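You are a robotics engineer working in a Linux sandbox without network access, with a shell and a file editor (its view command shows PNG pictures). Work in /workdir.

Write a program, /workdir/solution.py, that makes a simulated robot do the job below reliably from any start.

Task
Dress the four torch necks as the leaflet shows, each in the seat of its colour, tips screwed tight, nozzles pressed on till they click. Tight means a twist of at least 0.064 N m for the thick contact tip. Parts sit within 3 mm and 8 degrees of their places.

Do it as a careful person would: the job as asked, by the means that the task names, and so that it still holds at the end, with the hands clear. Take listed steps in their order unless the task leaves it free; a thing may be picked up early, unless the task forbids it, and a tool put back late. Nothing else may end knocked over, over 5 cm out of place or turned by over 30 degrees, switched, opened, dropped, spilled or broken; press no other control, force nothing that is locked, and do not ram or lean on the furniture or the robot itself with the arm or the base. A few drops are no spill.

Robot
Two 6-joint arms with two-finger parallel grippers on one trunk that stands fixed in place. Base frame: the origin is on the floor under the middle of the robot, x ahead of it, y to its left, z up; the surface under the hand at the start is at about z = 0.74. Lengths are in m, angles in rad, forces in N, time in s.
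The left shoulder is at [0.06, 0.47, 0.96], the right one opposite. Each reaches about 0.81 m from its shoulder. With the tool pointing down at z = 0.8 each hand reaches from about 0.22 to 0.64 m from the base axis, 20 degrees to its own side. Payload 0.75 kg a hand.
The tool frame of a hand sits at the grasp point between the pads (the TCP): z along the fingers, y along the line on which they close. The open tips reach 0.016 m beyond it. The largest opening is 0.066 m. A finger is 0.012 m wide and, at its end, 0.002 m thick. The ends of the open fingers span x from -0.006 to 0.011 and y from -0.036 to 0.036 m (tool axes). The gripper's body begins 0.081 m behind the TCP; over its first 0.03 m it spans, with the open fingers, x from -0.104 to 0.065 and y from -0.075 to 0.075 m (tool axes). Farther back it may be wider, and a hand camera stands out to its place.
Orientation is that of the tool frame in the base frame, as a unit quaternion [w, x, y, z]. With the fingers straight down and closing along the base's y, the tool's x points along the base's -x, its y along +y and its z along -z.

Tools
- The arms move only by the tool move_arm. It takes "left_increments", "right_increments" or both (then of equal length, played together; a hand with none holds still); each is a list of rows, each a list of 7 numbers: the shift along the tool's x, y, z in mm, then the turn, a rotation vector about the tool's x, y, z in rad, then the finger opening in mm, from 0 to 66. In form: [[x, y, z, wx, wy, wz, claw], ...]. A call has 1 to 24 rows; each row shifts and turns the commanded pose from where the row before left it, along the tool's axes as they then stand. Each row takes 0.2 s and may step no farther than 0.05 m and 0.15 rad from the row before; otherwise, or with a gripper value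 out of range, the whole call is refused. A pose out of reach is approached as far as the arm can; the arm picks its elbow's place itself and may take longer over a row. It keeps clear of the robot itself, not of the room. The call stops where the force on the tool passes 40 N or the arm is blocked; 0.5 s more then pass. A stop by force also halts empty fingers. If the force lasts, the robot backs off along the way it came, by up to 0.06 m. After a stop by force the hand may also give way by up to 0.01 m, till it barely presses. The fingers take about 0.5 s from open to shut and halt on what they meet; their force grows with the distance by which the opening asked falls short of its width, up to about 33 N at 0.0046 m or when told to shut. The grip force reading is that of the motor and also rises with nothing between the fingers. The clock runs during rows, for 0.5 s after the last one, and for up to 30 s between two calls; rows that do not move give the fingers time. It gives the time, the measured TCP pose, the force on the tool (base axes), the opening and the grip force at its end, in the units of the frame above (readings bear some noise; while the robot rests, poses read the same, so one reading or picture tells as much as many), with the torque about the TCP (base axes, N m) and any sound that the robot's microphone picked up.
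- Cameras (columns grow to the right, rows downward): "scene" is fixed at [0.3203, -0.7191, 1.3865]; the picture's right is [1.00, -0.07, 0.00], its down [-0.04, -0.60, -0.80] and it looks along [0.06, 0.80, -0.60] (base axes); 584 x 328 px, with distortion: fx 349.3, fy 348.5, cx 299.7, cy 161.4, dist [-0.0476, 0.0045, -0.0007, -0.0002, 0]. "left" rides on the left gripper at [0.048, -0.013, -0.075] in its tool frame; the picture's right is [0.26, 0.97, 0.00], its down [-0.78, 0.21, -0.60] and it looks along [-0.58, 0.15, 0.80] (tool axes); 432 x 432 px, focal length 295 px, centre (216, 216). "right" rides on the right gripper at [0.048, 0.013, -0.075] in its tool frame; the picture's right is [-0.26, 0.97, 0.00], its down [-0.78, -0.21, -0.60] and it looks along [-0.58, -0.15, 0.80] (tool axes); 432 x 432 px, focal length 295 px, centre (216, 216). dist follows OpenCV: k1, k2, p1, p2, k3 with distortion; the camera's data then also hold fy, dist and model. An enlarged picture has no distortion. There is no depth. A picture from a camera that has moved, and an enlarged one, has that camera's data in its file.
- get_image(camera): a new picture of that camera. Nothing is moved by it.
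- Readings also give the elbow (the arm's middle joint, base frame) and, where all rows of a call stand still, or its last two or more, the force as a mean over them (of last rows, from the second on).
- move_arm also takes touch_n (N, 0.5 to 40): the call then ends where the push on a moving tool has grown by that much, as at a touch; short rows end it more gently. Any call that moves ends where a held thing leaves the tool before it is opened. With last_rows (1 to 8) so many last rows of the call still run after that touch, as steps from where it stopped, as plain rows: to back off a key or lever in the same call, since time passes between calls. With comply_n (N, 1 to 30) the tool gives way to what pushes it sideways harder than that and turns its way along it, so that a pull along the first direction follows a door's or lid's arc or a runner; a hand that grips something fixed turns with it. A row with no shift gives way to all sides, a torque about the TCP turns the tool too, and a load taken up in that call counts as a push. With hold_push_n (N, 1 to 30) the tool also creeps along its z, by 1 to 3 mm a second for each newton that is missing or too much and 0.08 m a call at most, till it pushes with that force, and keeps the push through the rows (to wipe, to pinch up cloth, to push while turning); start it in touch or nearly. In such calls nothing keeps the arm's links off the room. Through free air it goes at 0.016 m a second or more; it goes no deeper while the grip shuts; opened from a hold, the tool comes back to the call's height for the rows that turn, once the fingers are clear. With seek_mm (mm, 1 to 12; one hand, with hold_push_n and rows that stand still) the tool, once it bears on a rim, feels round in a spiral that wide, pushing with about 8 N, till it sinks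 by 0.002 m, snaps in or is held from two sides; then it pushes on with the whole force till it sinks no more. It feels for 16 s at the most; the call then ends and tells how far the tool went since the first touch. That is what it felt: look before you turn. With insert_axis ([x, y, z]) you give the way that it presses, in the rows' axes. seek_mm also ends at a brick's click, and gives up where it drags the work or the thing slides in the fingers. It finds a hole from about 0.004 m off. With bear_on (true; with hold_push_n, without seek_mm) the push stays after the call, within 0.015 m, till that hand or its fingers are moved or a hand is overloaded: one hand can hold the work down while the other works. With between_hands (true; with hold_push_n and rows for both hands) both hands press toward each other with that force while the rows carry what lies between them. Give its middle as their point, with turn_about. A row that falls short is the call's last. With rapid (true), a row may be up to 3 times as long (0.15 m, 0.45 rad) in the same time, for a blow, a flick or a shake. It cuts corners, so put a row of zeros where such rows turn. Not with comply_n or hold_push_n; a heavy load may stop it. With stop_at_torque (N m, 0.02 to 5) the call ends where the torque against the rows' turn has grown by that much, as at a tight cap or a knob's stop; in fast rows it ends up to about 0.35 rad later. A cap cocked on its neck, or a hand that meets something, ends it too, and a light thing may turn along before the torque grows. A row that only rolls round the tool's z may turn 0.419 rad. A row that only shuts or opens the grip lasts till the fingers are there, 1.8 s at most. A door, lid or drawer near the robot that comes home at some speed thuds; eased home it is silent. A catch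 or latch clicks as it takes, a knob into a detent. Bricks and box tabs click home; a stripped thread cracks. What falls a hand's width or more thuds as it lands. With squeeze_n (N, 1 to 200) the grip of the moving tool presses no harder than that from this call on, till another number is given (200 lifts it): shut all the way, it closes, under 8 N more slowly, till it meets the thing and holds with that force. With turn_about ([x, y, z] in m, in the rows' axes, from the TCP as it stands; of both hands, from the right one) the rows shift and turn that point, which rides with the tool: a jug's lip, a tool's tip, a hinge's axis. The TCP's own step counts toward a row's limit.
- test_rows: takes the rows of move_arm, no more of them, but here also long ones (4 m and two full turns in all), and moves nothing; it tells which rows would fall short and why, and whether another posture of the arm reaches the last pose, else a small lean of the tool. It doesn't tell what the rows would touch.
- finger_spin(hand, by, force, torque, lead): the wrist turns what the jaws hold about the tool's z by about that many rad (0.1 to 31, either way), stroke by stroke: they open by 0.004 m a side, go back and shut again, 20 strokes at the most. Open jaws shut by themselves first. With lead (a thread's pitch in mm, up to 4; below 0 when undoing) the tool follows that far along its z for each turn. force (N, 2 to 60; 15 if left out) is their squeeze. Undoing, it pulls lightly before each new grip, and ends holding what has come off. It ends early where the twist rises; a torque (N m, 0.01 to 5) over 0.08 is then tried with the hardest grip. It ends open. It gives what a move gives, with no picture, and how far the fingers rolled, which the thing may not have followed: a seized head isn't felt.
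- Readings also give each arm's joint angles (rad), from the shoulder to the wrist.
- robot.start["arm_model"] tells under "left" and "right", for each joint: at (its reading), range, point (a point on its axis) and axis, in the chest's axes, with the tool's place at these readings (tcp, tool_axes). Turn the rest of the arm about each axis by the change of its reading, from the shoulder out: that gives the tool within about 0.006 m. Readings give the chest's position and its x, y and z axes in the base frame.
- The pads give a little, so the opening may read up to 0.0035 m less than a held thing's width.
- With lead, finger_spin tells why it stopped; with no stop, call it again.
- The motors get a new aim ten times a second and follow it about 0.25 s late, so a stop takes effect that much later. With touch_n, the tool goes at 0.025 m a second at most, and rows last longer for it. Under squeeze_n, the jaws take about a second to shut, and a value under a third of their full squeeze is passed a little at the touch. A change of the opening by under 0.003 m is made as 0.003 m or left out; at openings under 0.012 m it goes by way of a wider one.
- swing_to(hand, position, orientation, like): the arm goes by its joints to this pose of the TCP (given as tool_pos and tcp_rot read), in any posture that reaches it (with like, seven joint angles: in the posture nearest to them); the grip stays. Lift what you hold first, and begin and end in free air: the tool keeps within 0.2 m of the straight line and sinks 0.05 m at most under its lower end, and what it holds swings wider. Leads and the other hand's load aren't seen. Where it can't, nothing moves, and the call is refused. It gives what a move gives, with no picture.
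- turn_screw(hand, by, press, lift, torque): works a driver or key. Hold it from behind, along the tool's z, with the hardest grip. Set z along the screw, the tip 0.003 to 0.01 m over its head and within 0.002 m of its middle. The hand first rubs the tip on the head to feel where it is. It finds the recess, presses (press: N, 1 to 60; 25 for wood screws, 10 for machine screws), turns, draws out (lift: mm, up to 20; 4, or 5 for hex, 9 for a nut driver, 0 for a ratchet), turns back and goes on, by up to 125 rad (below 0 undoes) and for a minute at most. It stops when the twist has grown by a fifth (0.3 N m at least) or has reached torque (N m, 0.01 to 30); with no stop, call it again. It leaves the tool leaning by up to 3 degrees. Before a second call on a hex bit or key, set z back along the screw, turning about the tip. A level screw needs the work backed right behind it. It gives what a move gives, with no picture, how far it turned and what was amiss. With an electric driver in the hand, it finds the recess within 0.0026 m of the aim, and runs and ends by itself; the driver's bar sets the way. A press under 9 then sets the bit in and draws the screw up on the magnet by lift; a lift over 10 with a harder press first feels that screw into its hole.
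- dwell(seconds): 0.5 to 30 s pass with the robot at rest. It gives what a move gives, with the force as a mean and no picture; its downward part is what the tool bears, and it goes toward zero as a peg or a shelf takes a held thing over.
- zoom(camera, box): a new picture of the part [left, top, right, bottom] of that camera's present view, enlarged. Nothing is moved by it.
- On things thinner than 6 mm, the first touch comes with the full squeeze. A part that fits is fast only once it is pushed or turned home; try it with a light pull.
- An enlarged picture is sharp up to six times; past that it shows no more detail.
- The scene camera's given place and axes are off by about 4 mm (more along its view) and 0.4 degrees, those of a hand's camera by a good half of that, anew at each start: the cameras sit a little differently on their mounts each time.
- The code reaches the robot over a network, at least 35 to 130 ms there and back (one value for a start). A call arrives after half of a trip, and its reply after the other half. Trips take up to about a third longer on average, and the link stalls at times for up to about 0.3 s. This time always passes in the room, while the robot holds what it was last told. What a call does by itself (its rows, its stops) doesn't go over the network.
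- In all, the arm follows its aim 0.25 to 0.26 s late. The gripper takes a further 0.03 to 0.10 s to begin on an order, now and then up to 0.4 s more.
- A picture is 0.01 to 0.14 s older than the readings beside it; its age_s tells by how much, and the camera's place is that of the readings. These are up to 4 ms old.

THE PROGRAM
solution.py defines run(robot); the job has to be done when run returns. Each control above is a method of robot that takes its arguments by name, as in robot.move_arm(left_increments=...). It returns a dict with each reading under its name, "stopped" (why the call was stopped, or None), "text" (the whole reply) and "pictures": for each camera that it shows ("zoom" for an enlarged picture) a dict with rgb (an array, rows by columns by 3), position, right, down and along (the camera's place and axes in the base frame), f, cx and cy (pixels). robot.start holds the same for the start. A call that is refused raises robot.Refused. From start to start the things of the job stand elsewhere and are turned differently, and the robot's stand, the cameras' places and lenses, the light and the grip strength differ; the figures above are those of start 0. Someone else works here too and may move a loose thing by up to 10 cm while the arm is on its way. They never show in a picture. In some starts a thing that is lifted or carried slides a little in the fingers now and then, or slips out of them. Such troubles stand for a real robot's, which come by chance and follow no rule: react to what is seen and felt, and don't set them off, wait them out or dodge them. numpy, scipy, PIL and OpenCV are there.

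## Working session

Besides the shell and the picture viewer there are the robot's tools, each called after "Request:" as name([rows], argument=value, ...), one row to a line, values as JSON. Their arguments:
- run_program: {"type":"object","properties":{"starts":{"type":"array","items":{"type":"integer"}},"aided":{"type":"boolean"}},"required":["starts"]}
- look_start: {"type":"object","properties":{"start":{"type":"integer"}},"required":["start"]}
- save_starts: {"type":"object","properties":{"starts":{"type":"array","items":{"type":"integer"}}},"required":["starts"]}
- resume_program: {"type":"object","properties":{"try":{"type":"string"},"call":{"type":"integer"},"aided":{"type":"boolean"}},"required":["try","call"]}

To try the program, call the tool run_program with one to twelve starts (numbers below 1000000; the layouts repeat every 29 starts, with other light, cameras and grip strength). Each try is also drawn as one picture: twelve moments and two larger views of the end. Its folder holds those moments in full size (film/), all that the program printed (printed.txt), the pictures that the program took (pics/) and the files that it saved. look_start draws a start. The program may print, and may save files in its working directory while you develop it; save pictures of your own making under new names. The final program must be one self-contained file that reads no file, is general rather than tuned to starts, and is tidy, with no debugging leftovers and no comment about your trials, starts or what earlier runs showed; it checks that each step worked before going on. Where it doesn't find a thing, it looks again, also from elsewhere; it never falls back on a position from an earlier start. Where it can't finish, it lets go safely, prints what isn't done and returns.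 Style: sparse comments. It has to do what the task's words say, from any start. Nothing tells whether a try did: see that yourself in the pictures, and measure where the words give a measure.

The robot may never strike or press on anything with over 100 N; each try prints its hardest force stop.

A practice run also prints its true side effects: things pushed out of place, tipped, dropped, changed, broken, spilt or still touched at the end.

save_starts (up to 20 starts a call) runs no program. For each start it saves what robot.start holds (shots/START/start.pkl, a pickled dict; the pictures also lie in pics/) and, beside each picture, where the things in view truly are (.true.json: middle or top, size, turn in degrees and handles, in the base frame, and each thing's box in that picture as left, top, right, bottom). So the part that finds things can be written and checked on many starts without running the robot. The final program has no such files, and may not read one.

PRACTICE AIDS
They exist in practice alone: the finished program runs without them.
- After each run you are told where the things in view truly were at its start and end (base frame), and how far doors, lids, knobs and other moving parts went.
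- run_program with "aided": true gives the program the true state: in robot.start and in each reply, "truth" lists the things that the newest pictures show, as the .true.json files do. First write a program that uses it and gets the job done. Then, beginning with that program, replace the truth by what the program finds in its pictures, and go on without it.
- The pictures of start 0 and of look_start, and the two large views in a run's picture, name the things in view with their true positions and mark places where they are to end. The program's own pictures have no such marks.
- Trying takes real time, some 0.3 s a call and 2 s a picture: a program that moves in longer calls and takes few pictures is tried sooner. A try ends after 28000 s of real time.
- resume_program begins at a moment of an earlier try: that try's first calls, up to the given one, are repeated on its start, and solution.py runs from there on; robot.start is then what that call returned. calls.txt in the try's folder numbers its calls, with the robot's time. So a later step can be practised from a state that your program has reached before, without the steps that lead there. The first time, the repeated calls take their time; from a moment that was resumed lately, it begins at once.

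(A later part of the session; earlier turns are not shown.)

```bash
cd /workdir && wc -l src/*.py && cat mk && cat r1.py && cat src/arm.py
```

```text
   234 src/arm.py
    68 src/bench.py
   152 src/dev.py
   208 src/find.py
   311 src/job.py
   153 src/kin.py
   125 src/parts.py
   296 src/plan.py
   177 src/shapes.py
   422 src/skills.py
   184 src/view.py
   122 src/world.py
  2452 total
#!/bin/bash
cd /workdir
S=""; for m in kin view shapes world arm bench parts find plan skills job; do [ -f src/$m.py ] && S="$S src/$m.py"; done
cat $S src/dev.py > lib.py
cat lib.py "$@" > solution.py; python -m py_compile solution.py

_run = run
def run(robot):
    try:
        if robot.start['clock'] > 1:
            job = resumed(robot, STATE)
            try: job.work()
            except Setback as e: print('giving up', e)
            job.wind_up(); job.report()
        else:
            _run(robot)
    except Exception:
        traceback.print_exc(file=sys.stdout)
    print('cpu %.0f' % time.process_time(), 'calls', len(LOG))
STATE = '/workdir/runs/033_start2/state1097.pkl'


class Link:
    """The robot and its newest readings."""

    def __init__(self, robot):
        self.robot, self.now = robot, robot.start

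    def call(self, name, **args):
        try:
            reply = getattr(self.robot, name)(**args)
        except self.robot.Refused as refusal:
            raise Setback(f"a call was refused: {refusal}") from refusal
        if "clock" in reply:
            self.now = reply
        return reply


class Arm:
    """One arm. Joint vectors are readings; poses are true ones in the world frame, by way of the calibration."""

    # Spread of the errors: joint offsets, base pose, tool pose, sag of shoulder, elbow and wrist.
    SPREAD = np.array([.02, .01, .01, .06, .03, .06, .04, .04, .004, .008, .008, .1,
                       .001, .001, .001, .003, .003, .003, .0003, .001, .001])
    SLACK = np.radians([0.28, 0.72, 0.4, 0.15, 0.15, 0.2])
    DEAD = np.radians([0.02, 0.03, 0.04, 0.12, 0.12, 0.3])
    TRUST = np.array([0.7, 0.65, 0.6, 0.4, 0.4, 0.4])
    STIFFNESS = np.array([110, 250, 220, 80, 95, 30])
    DROOP = np.radians([0, 0.7, -0.1, 0.3, 0, 0])

    def __init__(self, link, hand):
        self.link, self.hand = link, hand
        self.origin, self.errors, self.sights = np.eye(4), np.zeros(len(self.SPREAD)), []
        self.lens = View(link.now["pictures"][hand])
        self.mount = self.given_mount = inv(self.read_pose()) @ self.lens.given
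        self.claw, self.held, self.width, self.clicks = 66.0, None, 0, 0
        self.rest = ik(hand, pose(aim(0, 0), SHOULDER[hand] + (0.22, 0, 0.09)), 1)
        self.resync()

    def reading(self, name):
        return self.link.now[f"{self.hand}_{name}"]

    def read_pose(self):
        return pose(Rotation.from_quat(np.roll(self.reading("tcp_rot"), -1)).as_matrix(), self.reading("tool_pos"))

    @property
    def q(self):
        rough = np.delete(self.reading("joint angles"), 2) * SIGN[self.hand]
        q = ik(self.hand, self.read_pose(), np.copysign(1, rough[4]))
        return q if np.abs(q - rough).max() < 0.03 else rough

    @property
    def T(self):
        return self.model(self.q)

    @property
    def shoulder(self):
        return apply(self.origin, SHOULDER[self.hand] + self.errors[6:9])

    def resync(self, lead=0):
        """Infers the commanded joints from the readings and from how far each command leads its joint."""
        self.droop = self.DROOP.copy()
        self.cmd = self.q - self.droop + lead

    def base(self, x):
        s = SHOULDER[self.hand]
        return self.origin @ nudged(pose(p=s), x[6:12]) @ pose(p=-s)

    def bend(self, q, x):
        return x[:6] + gravity_torques(self.hand, q) * (0, x[18], x[19], 0, x[20], 0)

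    def model(self, q, x=None):
        x = self.errors if x is None else x
        return self.base(x) @ fk(self.hand, q + self.bend(q, x)) @ nudged(np.eye(4), x[12:18])

    def reach(self, T, flip=None):
        """The readings at which the tool is truly at T. Without flip, the wrist stays as near as it can to where it is."""
        x = self.errors
        if flip is None:
            both = [self.reach(T, f) for f in (1, -1)]
            return both[int(np.abs(both[1] - self.q).sum() < np.abs(both[0] - self.q).sum())]
        q = ik(self.hand, inv(self.base(x)) @ T @ inv(nudged(np.eye(4), x[12:18])), flip)
        return q - self.bend(q, x)

    def add_sight(self, view, information):
        """Takes in a view whose pose was fitted to the fixtures."""
        floor = np.diag([3e-4] * 3 + [1e-3] * 3) ** 2
        weight = np.linalg.cholesky(np.linalg.inv(np.linalg.inv(information + 1e-3 * np.eye(6)) + floor)).T
        self.sights.append((view.q, view.T, weight))
        self.fit_errors()

    def fit_errors(self):
        qs, cameras, weights = map(np.array, zip(*self.sights))

        def residuals(x):
            return (weights @ offset(cameras, self.model(qs, x) @ self.mount)[..., None]).ravel() / 2.5
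        self.errors = solve(residuals, self.errors, self.SPREAD * 2.5, 0, 1, 4, len(qs) < 4)[0]

    def picture(self, box=None):
        if box is None:
            view = self.lens = View(self.link.call("get_image", camera=self.hand)["pictures"][self.hand])
        else:
            view = View(self.link.call("zoom", camera=self.hand, box=box)["pictures"]["zoom"], self.lens.gain)
        view.q, view.opening, view.arm, view.T = self.q, self.reading("opening"), self, self.mount
        view.blocked = view.covered([finger_corners(view.opening, side, FINGER[:4]) for side in (-1, 1)])
        view.T = self.model(view.q) @ self.mount
        return view

    def close_up(self, X, size):
        """An enlarged picture of a patch of the given size around X."""
        lens, camera = self.lens, self.T @ self.mount
        half = np.clip(size / 2 * lens.f[0] / apply(inv(camera), X)[2], lens.w / 12, lens.w / 2 - 1)
        centre = np.clip(lens.project(X, camera), half, lens.w - half)
        return self.picture([*map(float, centre - half), *map(float, centre + half)])

    def fit_mount(self, views):
        """Places the camera on the hand by the edges of the own fingers."""
        x = np.zeros(6)
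        for reach in (12, 8, 5, 3, 2):
            found = []
            for v in views:
                E = finger_edges(v.opening)
                i, uv, n = v.find_edges(E, reach, nudged(self.given_mount, x), False)
                found.append((v, E[i, :3], uv, n))

            def residuals(y):
                T = nudged(self.given_mount, y)
                return np.concatenate([((v.project(X, T) - uv) * n).sum(1) for v, X, uv, n in found])
            x, r, _ = solve(residuals, x, [0.0015] * 3 + [0.003] * 3, 0, max(0.5, reach / 3), 2)
        self.mount = nudged(self.given_mount, x)
        return np.mean(np.abs(r) < 0.6)

    @property
    def slipped(self):
        return self.held is not None and self.reading("opening") < self.width - 0.003

    def send(self, path, **options):
        """Plays a list of commanded joint vectors."""
        poses = fk(self.hand, [self.cmd] + list(path))
        steps = inv(poses[:-1]) @ poses[1:]
        rows = np.column_stack([1e3 * steps[:, :3, 3], rotvec(steps[:, :3, :3]), np.full(len(steps), self.claw)]).tolist()
        for i in range(0, len(rows), 24):
            reply = self.link.call("move_arm", **{f"{self.hand}_increments": rows[i:i + 24]}, **options)
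            self.clicks += any(line.startswith("heard") and ("snap" in line or "click" in line) for line in reply["text"].splitlines())
            self.cmd = path[min(i + 24, len(rows)) - 1]
            if reply["stopped"]:
                self.cmd, self.droop = self.q, self.DROOP.copy()
                if "seek_mm" not in options:
                    raise Setback(reply["stopped"])
            if self.slipped:
                raise Setback(f"the {self.held} has slipped")

    def follow(self, targets, step=0.045, force=None, point=(0, 0, 0)):
        """Leads the joints through these readings, with their friction allowed for.

        In touch with something, force is what a point of the tool is to exert at the end.
        """
        if np.isnan(targets).any():
            raise Setback("out of reach")
        path, last, start = [], self.cmd, self.q
        at = start
        for q in targets:
            move = np.where(np.abs(q - at) > self.DEAD, q - at, 0)
            at, lead = at + move, self.SLACK * np.sign(move)
            goal = at - self.droop + lead
            if force is not None:
                goal += (force @ self.base(self.errors)[:3, :3]) @ jacobian(self.hand, at, point) / self.STIFFNESS
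            path += list(between(self.hand, last, goal, step, 0.14))
            last = goal
        self.send(path + [last])
        if force is None:
            seen = self.cmd - self.q + self.droop
            slid = (self.q - start) * np.sign(lead) > self.DEAD
            held = np.clip(seen, -self.SLACK, self.SLACK) - seen
            if np.abs(np.diff([start] + list(targets), axis=0)).sum(0).max() > 0.3:
                self.resync(lead)
            else:
                self.droop += np.where(slid, self.TRUST * (lead - seen), held)

    def glide(self, T, step=0.02, **options):
        """Moves the tool to T along a straight line."""
        A, targets = self.T, [self.q]
        d = offset(A, T)
        n = int(max(np.linalg.norm(d[:3]) / step, np.linalg.norm(d[3:]) / 0.12)) + 1
        for i in range(1, n + 1):
            both = [self.reach(nudged(A, d * i / n), flip) for flip in (1, -1)]
            targets.append(min(both, key=lambda q: np.abs(q - targets[-1]).sum()))
        self.follow(targets[1:], 1.5 * step, **options)

    def rates(self, point):
        return self.base(self.errors)[:3, :3] @ jacobian(self.hand, self.q, point)

    def home_in(self, point, goal, within, weights=np.eye(3), tries=6):
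        """Brings a point of the tool to goal, with as few joints moved as will do."""
        for _ in range(tries):
            e, J = weights @ (goal - apply(self.T, point)), weights @ self.rates(point)
            if np.linalg.norm(e) < within:
                break
            moves = [np.linalg.pinv(J * (*use, 0, 0, 0), 0.02) @ e for use in np.ndindex(2, 2, 2)][1:]
            self.follow([self.q + min(moves, key=lambda m: ((J @ m - e) ** 2).sum() + (np.abs(m) > 1e-9).sum() * 1e-7)])

    def sink(self, point, mouth, depth):
        """Lowers a point of the tool through mouth by the shoulder alone, so that the other joints' friction adds no error."""
        rate = self.rates(point)[:, 1]
        way = rate / -rate[2]
        self.home_in(point, mouth - 0.004 * way, 0.0004, np.eye(3) + np.outer(way + 0.3 * EZ, EZ))
        for extra in (0, 0.002):
            left = apply(self.T, point)[2] - mouth[2] + depth
            if left > 0.001:
                self.follow([self.q + (left + extra) / -rate[2] * np.eye(6)[1]], 0.006, np.zeros(3))

    def seek(self):
        """Feels round for the hole under what is held, and pushes into it."""
        self.send([self.cmd] * 2, hold_push_n=8, seek_mm=3, insert_axis=(-self.T[2, :3]).tolist())
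        self.resync()

    def grip(self, opening, squeeze=200):
        self.claw = float(np.clip(1e3 * opening, 0, 66))
        self.send([self.cmd] * 2, squeeze_n=squeeze)
        return self.reading("opening")


def between(hand, a, b, step, angle):
    """Joint vectors from a to b whose tool poses are at most a step and an angle apart."""
    n = 1
    while True:
        path = np.linspace(a, b, n + 1)
        poses = fk(hand, path)
        d = offset(poses[:-1], poses[1:])
        over = max(np.linalg.norm(d[:, :3], axis=1).max() / step, np.linalg.norm(d[:, 3:], axis=1).max() / angle,
                   np.abs(path[1] - path[0]).max() / (1.5 * angle))
        if over <= 1:
            return path[1:]
        n = max(n + 1, int(n * over))
```

```bash
cd /workdir && cat src/skills.py
```

```text
class Worker:
    """Moves one arm at a time, looks at things and handles them."""

    def __init__(self, robot):
        link = Link(robot)
        self.arms = [Arm(link, hand) for hand in HANDS]
        self.world = World()
        self.busy, self.stale = None, False
        self.doubt, self.random = 0, np.random.default_rng(0)

    def noise(self, size):
        """Added to costs, so that what has just failed is tried in another way."""
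        return 0.4 * self.doubt * self.random.random(size)

    def park(self):
        if self.busy:
            self.travel(self.busy, self.busy.rest)
            self.busy = None

    def travel(self, arm, goal):
        if self.busy is not arm:
            self.park()
            self.busy = arm
        for _ in range(4):
            path = route(self.world, arm, arm.q, goal)
            if path:
                arm.follow(path)
                if np.abs(arm.q - goal).max() < 0.08:
                    return
            elif path := route(self.world, arm, arm.q, arm.rest):
                arm.follow(path)
                if not route(self.world, arm, arm.q, goal):
                    break
            else:
                self.withdraw(arm)
        raise Setback("the arm does not get there")

    def withdraw(self, arm):
        """Draws the hand back or up, whichever way has more room."""
        T = arm.T
        moves = [0.045 * unit(up * EZ - back * T[:3, 2]) for back, up in ((1, 0), (1, 0.5), (1, 2), (0, 1))][3 * bool(arm.held):]
        paths = [arm.reach(shifted(T, np.outer((0.3, 0.6, 1), d)), np.sign(arm.q[4])) for d in moves]
        spaces = [min(room(self.world, arm, q).min(), 0.002) if ease(q).min() > 0 else -1 for q in paths]
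        if max(spaces) > -1:
            arm.glide(shifted(T, moves[np.argmax(spaces)]))
        else:
            arm.follow([arm.q - 0.08 * np.eye(6)[1]])

    def turn_to(self, arm, target, distances, slants, cost=None, floor=TABLE + 0.03):
        """Takes the camera to a viewpoint with room, the steepest unless a cost is given; tells whether there was one."""
        q, slant = viewpoints(arm, target, distances, slants)
        if not len(q):
            return False
        costs = cost(q) if cost else slant + 0.1 * np.abs(q - arm.q).max(1) + 0.2 * (q[:, 4] * arm.q[4] < 0)
        q = q[np.argsort(costs + self.noise(len(q)))[:600]]
        for batch in np.array_split(q, len(q) // 40 + 1):
            ok = room(self.world, arm, batch, 0.066, floor=floor) > 0.015
            if ok.any():
                self.travel(arm, batch[ok.argmax()])
                return True
        return False

    def look(self, arm, *args, **options):
        return arm.picture() if self.turn_to(arm, *args, **options) else None

    def face(self, thing, distances, slants, tried=()):
        """Takes a camera to where nothing hides the part, on another side than the views tried; gives its arm."""
        X, arm = thing.middle, self.nearer_arm(thing.middle)
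        arm.claw = 66.0

        def cost(q):
            eyes = (arm.model(q) @ arm.mount)[:, :3, 3]
            rays = unit(eyes - X)
            blocked = self.world.gaps(np.linspace(X + 0.03 * rays, eyes, 12), [thing], 0).min(0) < 0.012
            known = sum(rays @ unit(v.T[:3, 3] - X) > 0.85 for v in tried)
            return np.abs(rays @ thing.T[:3, 2]) + (1 - rays[:, 2]) * (not thing.upright) + 2 * blocked + known + 0.1 * np.abs(q - arm.q).max(1)
        if not self.turn_to(arm, X, distances, slants, cost):
            raise Setback(f"the {thing} cannot be looked at")
        return arm

    def nearer_arm(self, X):
        return min(self.arms, key=lambda arm: np.linalg.norm(arm.shoulder - X))

    def lose(self, thing):
        self.world.things.remove(thing)
        self.world.ghosts.append(thing)
        self.world.phantoms.append(thing)
        self.stale = True
        raise Setback(f"the {thing} is not where it was seen")

    def refit(self, thing, views):
        """Places a part anew by close pictures; for a contact tip this also tells which way it points."""
        shape, sights = thing.shape, [sight(self.world, v, [thing]) for v in views]
        if thing.station:
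            T, share, _ = fit_shifted(shape, thing.T, sights, [0.003, 0.003, 0.002], (6, 4, 2, 1, 0.5)[2 * (shape is not NECK):])
        else:
            starts = [thing.T]
            if not thing.upright and not thing.turn_known:
                starts.append(thing.T @ pose(rx(np.pi), shape.length * EZ))
            T, share, _ = max((fit_on_table(shape, P, sights) for P in starts), key=support)
        if share < 0.33:
            self.lose(thing)
        thing.T = T

    def inspect(self, thing):
        """Looks at a lying part from near by."""
        arm = self.face(thing, (0.2, 0.26), (0.1, 0.35, 0.6, 0.85))
        self.refit(thing, [arm.close_up(thing.middle, thing.shape.length + 0.03)])
        thing.turn_known = True

    def reach_for(self, thing, hold):
        """Brings the open fingers round a part, after a last look at it; gives their pose."""
        arm, G, seen = hold.arm, inv(thing.T) @ hold.T, thing.T
        openings = hold.opening + np.array((0, 0.004, 0.008, 0.02))
        arm.claw = 1e3 * min(widest(self.world, arm, [backed(hold.T, 0.04)], hold.flip, openings, [thing]), 0.066)
        self.travel(arm, arm.reach(backed(hold.T, 0.04), hold.flip))
        self.refit(thing, [arm.picture()])
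        T = thing.T @ G
        if np.abs(apply(thing.T, thing.shape.shell) - apply(seen, thing.shape.shell)).max() > 0.005 \
                and stances(self.world, arm, T, hold.opening, [thing])[0] == np.inf:
            raise Setback(f"the {thing} has moved")
        if hold.opening > 2 * thing.shape.radius:
            arm.grip(widest(self.world, arm, [T, backed(T, 0.02)], hold.flip, openings[:3], [thing]))
        else:
            arm.grip(hold.opening)
        for back, within in ((0.014, 0.001), (0, 0.0012)):
            arm.glide(backed(T, back))
            arm.home_in(PADS, apply(backed(T, back), PADS), within, tries=3)
        return T

    def take(self, thing, hold):
        """Grips a part and lifts it."""
        arm, T = hold.arm, self.reach_for(thing, hold)
        arm.width, width = arm.grip(0), hold.width or GRIPPED[thing.shape]
        if not 0.75 * width < arm.width < width + (0.0008 if hold.skew else 0.0025):
            self.lose(thing)
        place, station = thing.T, thing.station
        squared = pose(rz(hold.skew), T[:3, 3]) @ shifted(place, -T[:3, 3])
        self.world.things.remove(thing)
        thing.T, thing.station, thing.home, arm.held = inv(T) @ squared, None, False, thing
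        try:
            if station and station.is_seat:
                self.draw_out(arm)
            arm.glide(shifted(T, 0.04 * EZ))
        except Setback:
            self.let_go(arm, place, station)
            raise

    def draw_out(self, arm):
        """Pulls a neck from a seat by force rather than by way, for any push to the side wedges it."""
        T = arm.T
        for force in (6, 9, 12, 15, 18, 21, 24):
            arm.glide(shifted(T, (arm.T[2, 3] - T[2, 3] + 0.002) * EZ), force=force * EZ)
            if arm.T[2, 3] - T[2, 3] > FOOT:
                return
        raise Setback(f"the {arm.held} sticks in the seat")

    def check_hold(self, arm, views):
        thing = arm.held
        T, share, _ = fit_in_hand(thing.shape, thing.T, views, (5, 2.5, 1, 0.5))
        if share > 0.35:
            thing.T = T
        if thing.shape is NECK:
            close = arm.close_up(apply(arm.T @ thing.T, 0.012 * EZ), 0.05)
            T, share, _ = fit_in_hand(NECK, find_foot(thing.T, close), [views[0], close], (1.5, 0.8, 0.5, 0.4), 0.001, foot_edges)
            if share > 0.35:
                thing.T, thing.turn_known = T, True

    def let_go(self, arm, T, station=None):
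        """Opens the hand where it is and draws it back; the part is then taken to be at T."""
        thing, arm.held = arm.held, None
        thing.T, thing.station = T, station
        self.world.things.append(thing)
        openings = arm.width + np.array((0.007, 0.011, 0.015))
        arm.grip(widest(self.world, arm, [arm.T], np.sign(arm.q[4]), openings, self.world.stack(station) if station else [thing]))
        self.withdraw(arm)

    def set_down(self, arm, wanted):
        """Lays the held part on a free spot from which it is easily taken; wanted adds a cost for each [arm, grasp]."""
        thing, shape = arm.held, arm.held.shape
        self.check_hold(arm, [arm.picture()])
        G, upright = inv(thing.T), abs((arm.T @ thing.T)[2, 2]) > 0.8 and shape in (RING, DIFFUSER)
        G = pose(rz(-np.arctan2(G[1, 2], G[0, 2]))) @ G if not upright else G
        users = [a for a, costs in zip(self.arms, wanted) if costs.min() < 2]
        best = (np.inf, None, None)
        for n, P in enumerate(free_spots(self.world, shape, upright, users + [arm])[:120]):
            cost, flip = stances(self.world, arm, shifted(P, 0.001 * EZ) @ G, arm.width + 0.009, [])
            for k in np.argsort(cost)[:1 if upright else len(P):2]:
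                if cost[k] < min(best[0], 3):
                    later = np.sort((taking_costs(self.world, self.arms, thing, P[k]) + wanted).min(1))
                    best = min(best, (cost[k] + later[0] + 0.2 * min(later[1], 3), P[k], flip[k]), key=lambda b: b[0])
            if best[0] < 0.5 + 0.03 * n:
                break
        if best[1] is None:
            raise Setback(f"there is no free spot for the {thing}")
        T, point = best[1] @ G, apply(thing.T, shape.length / 2 * EZ)
        self.travel(arm, arm.reach(shifted(T, 0.04 * EZ), best[2]))
        arm.glide(shifted(T, 0.008 * EZ))
        arm.sink(point, apply(T, point), 0.001)
        self.let_go(arm, best[1])
        if upright:
            self.refit(thing, [arm.picture()])
        else:
            self.inspect(thing)

    def push(self, thing, hold, end):
        """Shoves a part out of its corner with the shut fingertips."""
        arm, T = hold.arm, self.reach_for(thing, hold)
        end, self.stale = shifted(end, T[:3, 3] - hold.T[:3, 3]), True
        arm.glide(end, 0.003)
        arm.glide(shifted(end, 0.04 * EZ))

    def ways_to_move(self, world, thing):
        """Holds and pushes for a part that lies awkwardly; the margins shrink till there is a fair one."""
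        ways = []
        for daring in (0, 0.5, 1):
            with world.dare(daring):
                found = [(best_hold(world, self.arms, thing, self.noise), None)]
                if found[0][0].cost > 3.5 - self.doubt / 2:
                    found.append(best_push(world, self.arms, thing, self.noise))
            ways += [(hold.cost + 2 * daring, daring, hold, end) for hold, end in found]
            if min(way[0] for way in ways) < 5:
                break
        return sorted(ways, key=lambda way: way[0])

    def relocate(self, thing, wanted):
        """Moves a part that lies awkwardly to a better spot, or a step toward it; tells whether there was a way."""
        cost, daring, hold, end = self.ways_to_move(self.world, thing)[0]
        if cost == np.inf:
            return False
        with self.world.dare(daring):
            self.take(thing, hold) if end is None else self.push(thing, hold, end)
        if hold.arm.held:
            self.set_down(hold.arm, wanted)
        return True

    def locate(self, station, views, but=None):
        """The pose of a station as these views show it."""
        stack = [t for t in self.world.stack(station) if t is not but]
        if not stack and not station.is_seat:
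            return station.T
        sights = [sight(self.world, v, stack) for v in views]
        T, share, _ = fit_shifted(Stack(stack) if stack else Socket, station.T, sights, [0.001, 0.001, 0.0005])
        return T if share > 0.4 else station.T

    def put(self, arm, station, azimuth, flip):
        """Fits the held part to a station, lets go and checks that it is there."""
        thing, base = arm.held, station.T
        clear, mouth, rest = LEVELS[thing.shape]

        def at(height):
            return base @ pose(rz(azimuth), height * EZ) @ inv(thing.T)

        def look():
            """Places the part in the hand and the station anew; gives how deep the one is in the other."""
            nonlocal azimuth, base
            views, before = [arm.picture(), arm.close_up(apply(base, clear * EZ), 0.06)], thing.T
            self.check_hold(arm, views)
            azimuth += np.pi * (before[:3, 0] @ thing.T[:3, 0] < 0)
            base = self.locate(station, views)
            return base[2, 3] + mouth - (arm.T @ thing.T)[2, 3]
        self.travel(arm, arm.reach(at(clear + 0.015), flip))
        for miss in SEARCH:
            arm.glide(at(clear + 0.007))
            look()
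            arm.glide(at(mouth + 0.005))
            if self.enter(arm, apply(base, (*miss, mouth))) or thing.shape is TIP and look() > 0.0012:
                return self.push_home(arm, base[2, 3] + rest, station)
        arm.glide(at(clear + 0.015))
        raise Setback(f"the {thing} does not go onto {station}")

    def enter(self, arm, mouth):
        """Lowers the held part; tells whether it has gone in far enough to be let go."""
        shape, point = arm.held.shape, arm.held.T[:3, 3]

        def depth():
            return mouth[2] - apply(arm.T, point)[2]
        if shape is TIP:
            # The thread may take the tip with a jolt, or out of the fingers.
            with contextlib.suppress(Setback):
                arm.sink(point, mouth, 0.004)
            return arm.slipped or depth() > 0.002
        arm.sink(point, mouth, 0.005)
        if 0.0025 < depth() < 0.009:
            arm.glide(shifted(arm.T, (depth() - 0.012) * EZ), 0.004, force=-2 * EZ, point=point)
        if shape is NECK and depth() < 0.008:
            arm.seek()
        return depth() > 0.008

    def push_home(self, arm, height, station):
        """Presses the held part down till its lower end is at this height, or a nozzle till it clicks, and lets go."""
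        thing, clicks, point = arm.held, arm.clicks, arm.held.T[:3, 3]
        T = shifted(arm.T, (height - apply(arm.T, point)[2]) * EZ)
        if thing.shape is not TIP:
            for force in (0, 8, 14, 20, 26) if thing.shape is NOZZLE else (0, 3, 7):
                arm.glide(T, 0.008, force=-force * EZ, point=point)
                if arm.clicks > clicks if thing.shape is NOZZLE else apply(arm.T, point)[2] < height + 0.002:
                    break
            if force > 3:
                arm.glide(arm.T, force=0 * EZ)
        thing.clicked = thing.clicked or arm.clicks > clicks
        X = (T @ thing.T)[:3, 0]
        self.let_go(arm, pose(rz(np.arctan2(X[1], X[0])), station.T[:3, 3] + LEVELS[thing.shape][2] * EZ), station)
        self.confirm(thing, self.pictures(arm, thing))

    def pictures(self, arm, thing):
        """A wide and a close picture of a part on a station."""
        length = min(thing.shape.length, 0.06)
        return [arm.picture(), arm.close_up(apply(thing.T, (length / 2 - 0.005) * EZ), length + 0.04)]

    def measure(self, thing, views):
        """Finds how high a part sits on what is below it; gives its pose in these views, or None if they do not show it."""
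        station, shape = thing.station, thing.shape
        clear, _, rest = LEVELS[shape]
        base, sights = self.locate(station, views, thing), [sight(self.world, v, [thing]) for v in views]
        across = unit(np.cross(thing.middle - views[0].T[:3, 3], EZ))
        axes, lean = np.array([across, np.cross(EZ, across), EZ]), 0.015 if shape is NECK else 1e-6
        spread, reaches = ([0.001, 1e-6], (3, 1.5, 0.8, 0.5)) if station.is_seat else ([0.003, 0.003], (6, 4, 2, 1, 0.5))

        def fit(height):
            def place(x):
                return pose(rx(x[3]) @ ry(x[4]) @ thing.T[:3, :3], base[:3, 3] + height * EZ + x[:3] @ axes)
            return fit_shape(shape, sights, place, spread + [0.003, lean, lean], reaches)
        heights = np.arange(rest, rest + 0.011 if shape is TIP else clear, 0.004)
        T, share, count = max(map(fit, heights), key=support)
        if share < 0.47 or share * count < 60:
            return None
        thing.proud = T[2, 3] - base[2, 3] - rest
        thing.T = pose(thing.T[:3, :3], apply(station.T, (rest + thing.proud) * EZ))
        thing.home = thing.proud < 0.002 and shape is not TIP and (shape is not NOZZLE or thing.clicked or thing.proud < 0.001)
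        return T

    def seen_on_station(self, thing, views=(), looks=2):
        """Measures a part by these views, and failing that from other sides; tells whether it was there."""
        tried = []
        while not views or self.measure(thing, views) is None:
            tried += views[:1]
            if not looks:
                return False
            views, looks = self.pictures(self.face(thing, (0.15, 0.2, 0.26), (0.7, 0.9, 1.1), tried), thing), looks - 1
        return True

    def confirm(self, thing, views=()):
        if not self.seen_on_station(thing, views):
            self.lose(thing)

    def press_again(self, thing):
        """Takes a part that sits too high anew and pushes it down."""
        T = thing.T @ pose(rz(AZIMUTHS)) @ np.array(GRASPS[thing.shape])[:, None]
        station, opening = thing.station, 2 * thing.shape.radius + 0.009
        costs, flips = np.array([stances(self.world, arm, T, opening, [thing], (-thing.proud,)) for arm in self.arms]).swapaxes(0, 1)
        k = cheapest(costs + self.noise(costs.shape))
        arm = self.arms[k[0]]
        T = self.reach_for(thing, Hold(0, arm, T[k[1:]], flips[k], opening))
        arm.width = arm.grip(0)
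        self.world.things.remove(thing)
        thing.T, arm.held = inv(T) @ thing.T, thing
        self.push_home(arm, (T @ thing.T)[2, 3] - thing.proud, station)

    def screw(self, tip):
        """Turns a contact tip down stroke by stroke, and on past its seat with the hardest grip, which slips well above 0.064 N m."""
        station = tip.station
        arcs = [(longest_arc(self.world, arm, station, G), arm, G) for arm in self.arms for G in TWISTS]
        (n, azimuths, flip), arm, G = max(arcs, key=lambda a: min(a[0][0], 28) - 8 * self.noise(1)[0])
        if n < 8:
            raise Setback(f"there is no room to turn the tip on {station}")
        first, last = azimuths[max(n - 28, 0) // 2:][:28][[0, -1]]
        point, place = apply(inv(G), 0.019 * EZ), tip.T[:3, 3]

        def at(azimuth):
            return pose(rz(azimuth), place) @ G

        def sweep(end, **options):
            start = (first + last) / 2 + wrap(np.arctan2(arm.T[1, 2], arm.T[0, 2]) - (first + last) / 2)
            arm.follow(arm.reach(at(np.linspace(start, end, int(abs(end - start) / 0.12) + 2)[1:]), flip), point=point, **options)

        def stroke(hard):
            if np.linalg.norm(offset(arm.T, at(first))[:3]) > 0.01:
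                arm.glide(at(first))
            arm.home_in(point, place + 0.019 * EZ, 0.0015, tries=2)
            if not 0.008 < arm.grip(0, 200 if hard else 12) < 0.0125:
                raise Setback("the fingers have missed the tip")
            sweep(last, force=-2 * EZ)
            arm.grip(0.026)
            sweep(first)

        arm.claw, advance = 26.0, PITCH * (first - last) / (2 * np.pi)
        self.travel(arm, arm.reach(backed(at(first), 0.04), flip))
        left, allowed, hard = tip.proud, 0.0009, False
        for _ in range(10):
            T = self.measure(tip, self.pictures(arm, tip))
            if T is None:
                self.withdraw(arm)
                self.confirm(tip)
                raise Setback(f"the tip on {station} is hard to see")
            if left < -OVERTURN:
                if tip.proud < allowed:
                    tip.home = True
                    return self.withdraw(arm)
                allowed += 0.0003
            hard = hard or tip.proud > left + 0.001
            place, left = T[:3, 3], max(left, tip.proud)
            for _ in range(int(0.0019 / advance) + 1):
                stroke(hard or left < 0.0005 + advance)
                place, left = place - np.clip(left, 0, advance) * EZ, left - advance
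                if left < -OVERTURN:
                    break
        raise Setback(f"the tip on {station} does not go home")


def cheapest(costs):
    if not np.min(costs) < 50:
        raise Setback("no arm can get at it")
    return np.unravel_index(np.argmin(costs), np.shape(costs))


PADS = np.array((0.003, 0, 0.012))
PITCH, OVERTURN = 0.00115, 0.0004
SEARCH = 1e-3 * np.array([(0, 0), (0, 0), (1.2, 0), (-1.2, 0), (0, 1.2), (0, -1.2)])
TWISTS = [grasp(tilt, 0.019, (0.003, 0.0085)) for tilt in (80, 70, 90, 60)]
```

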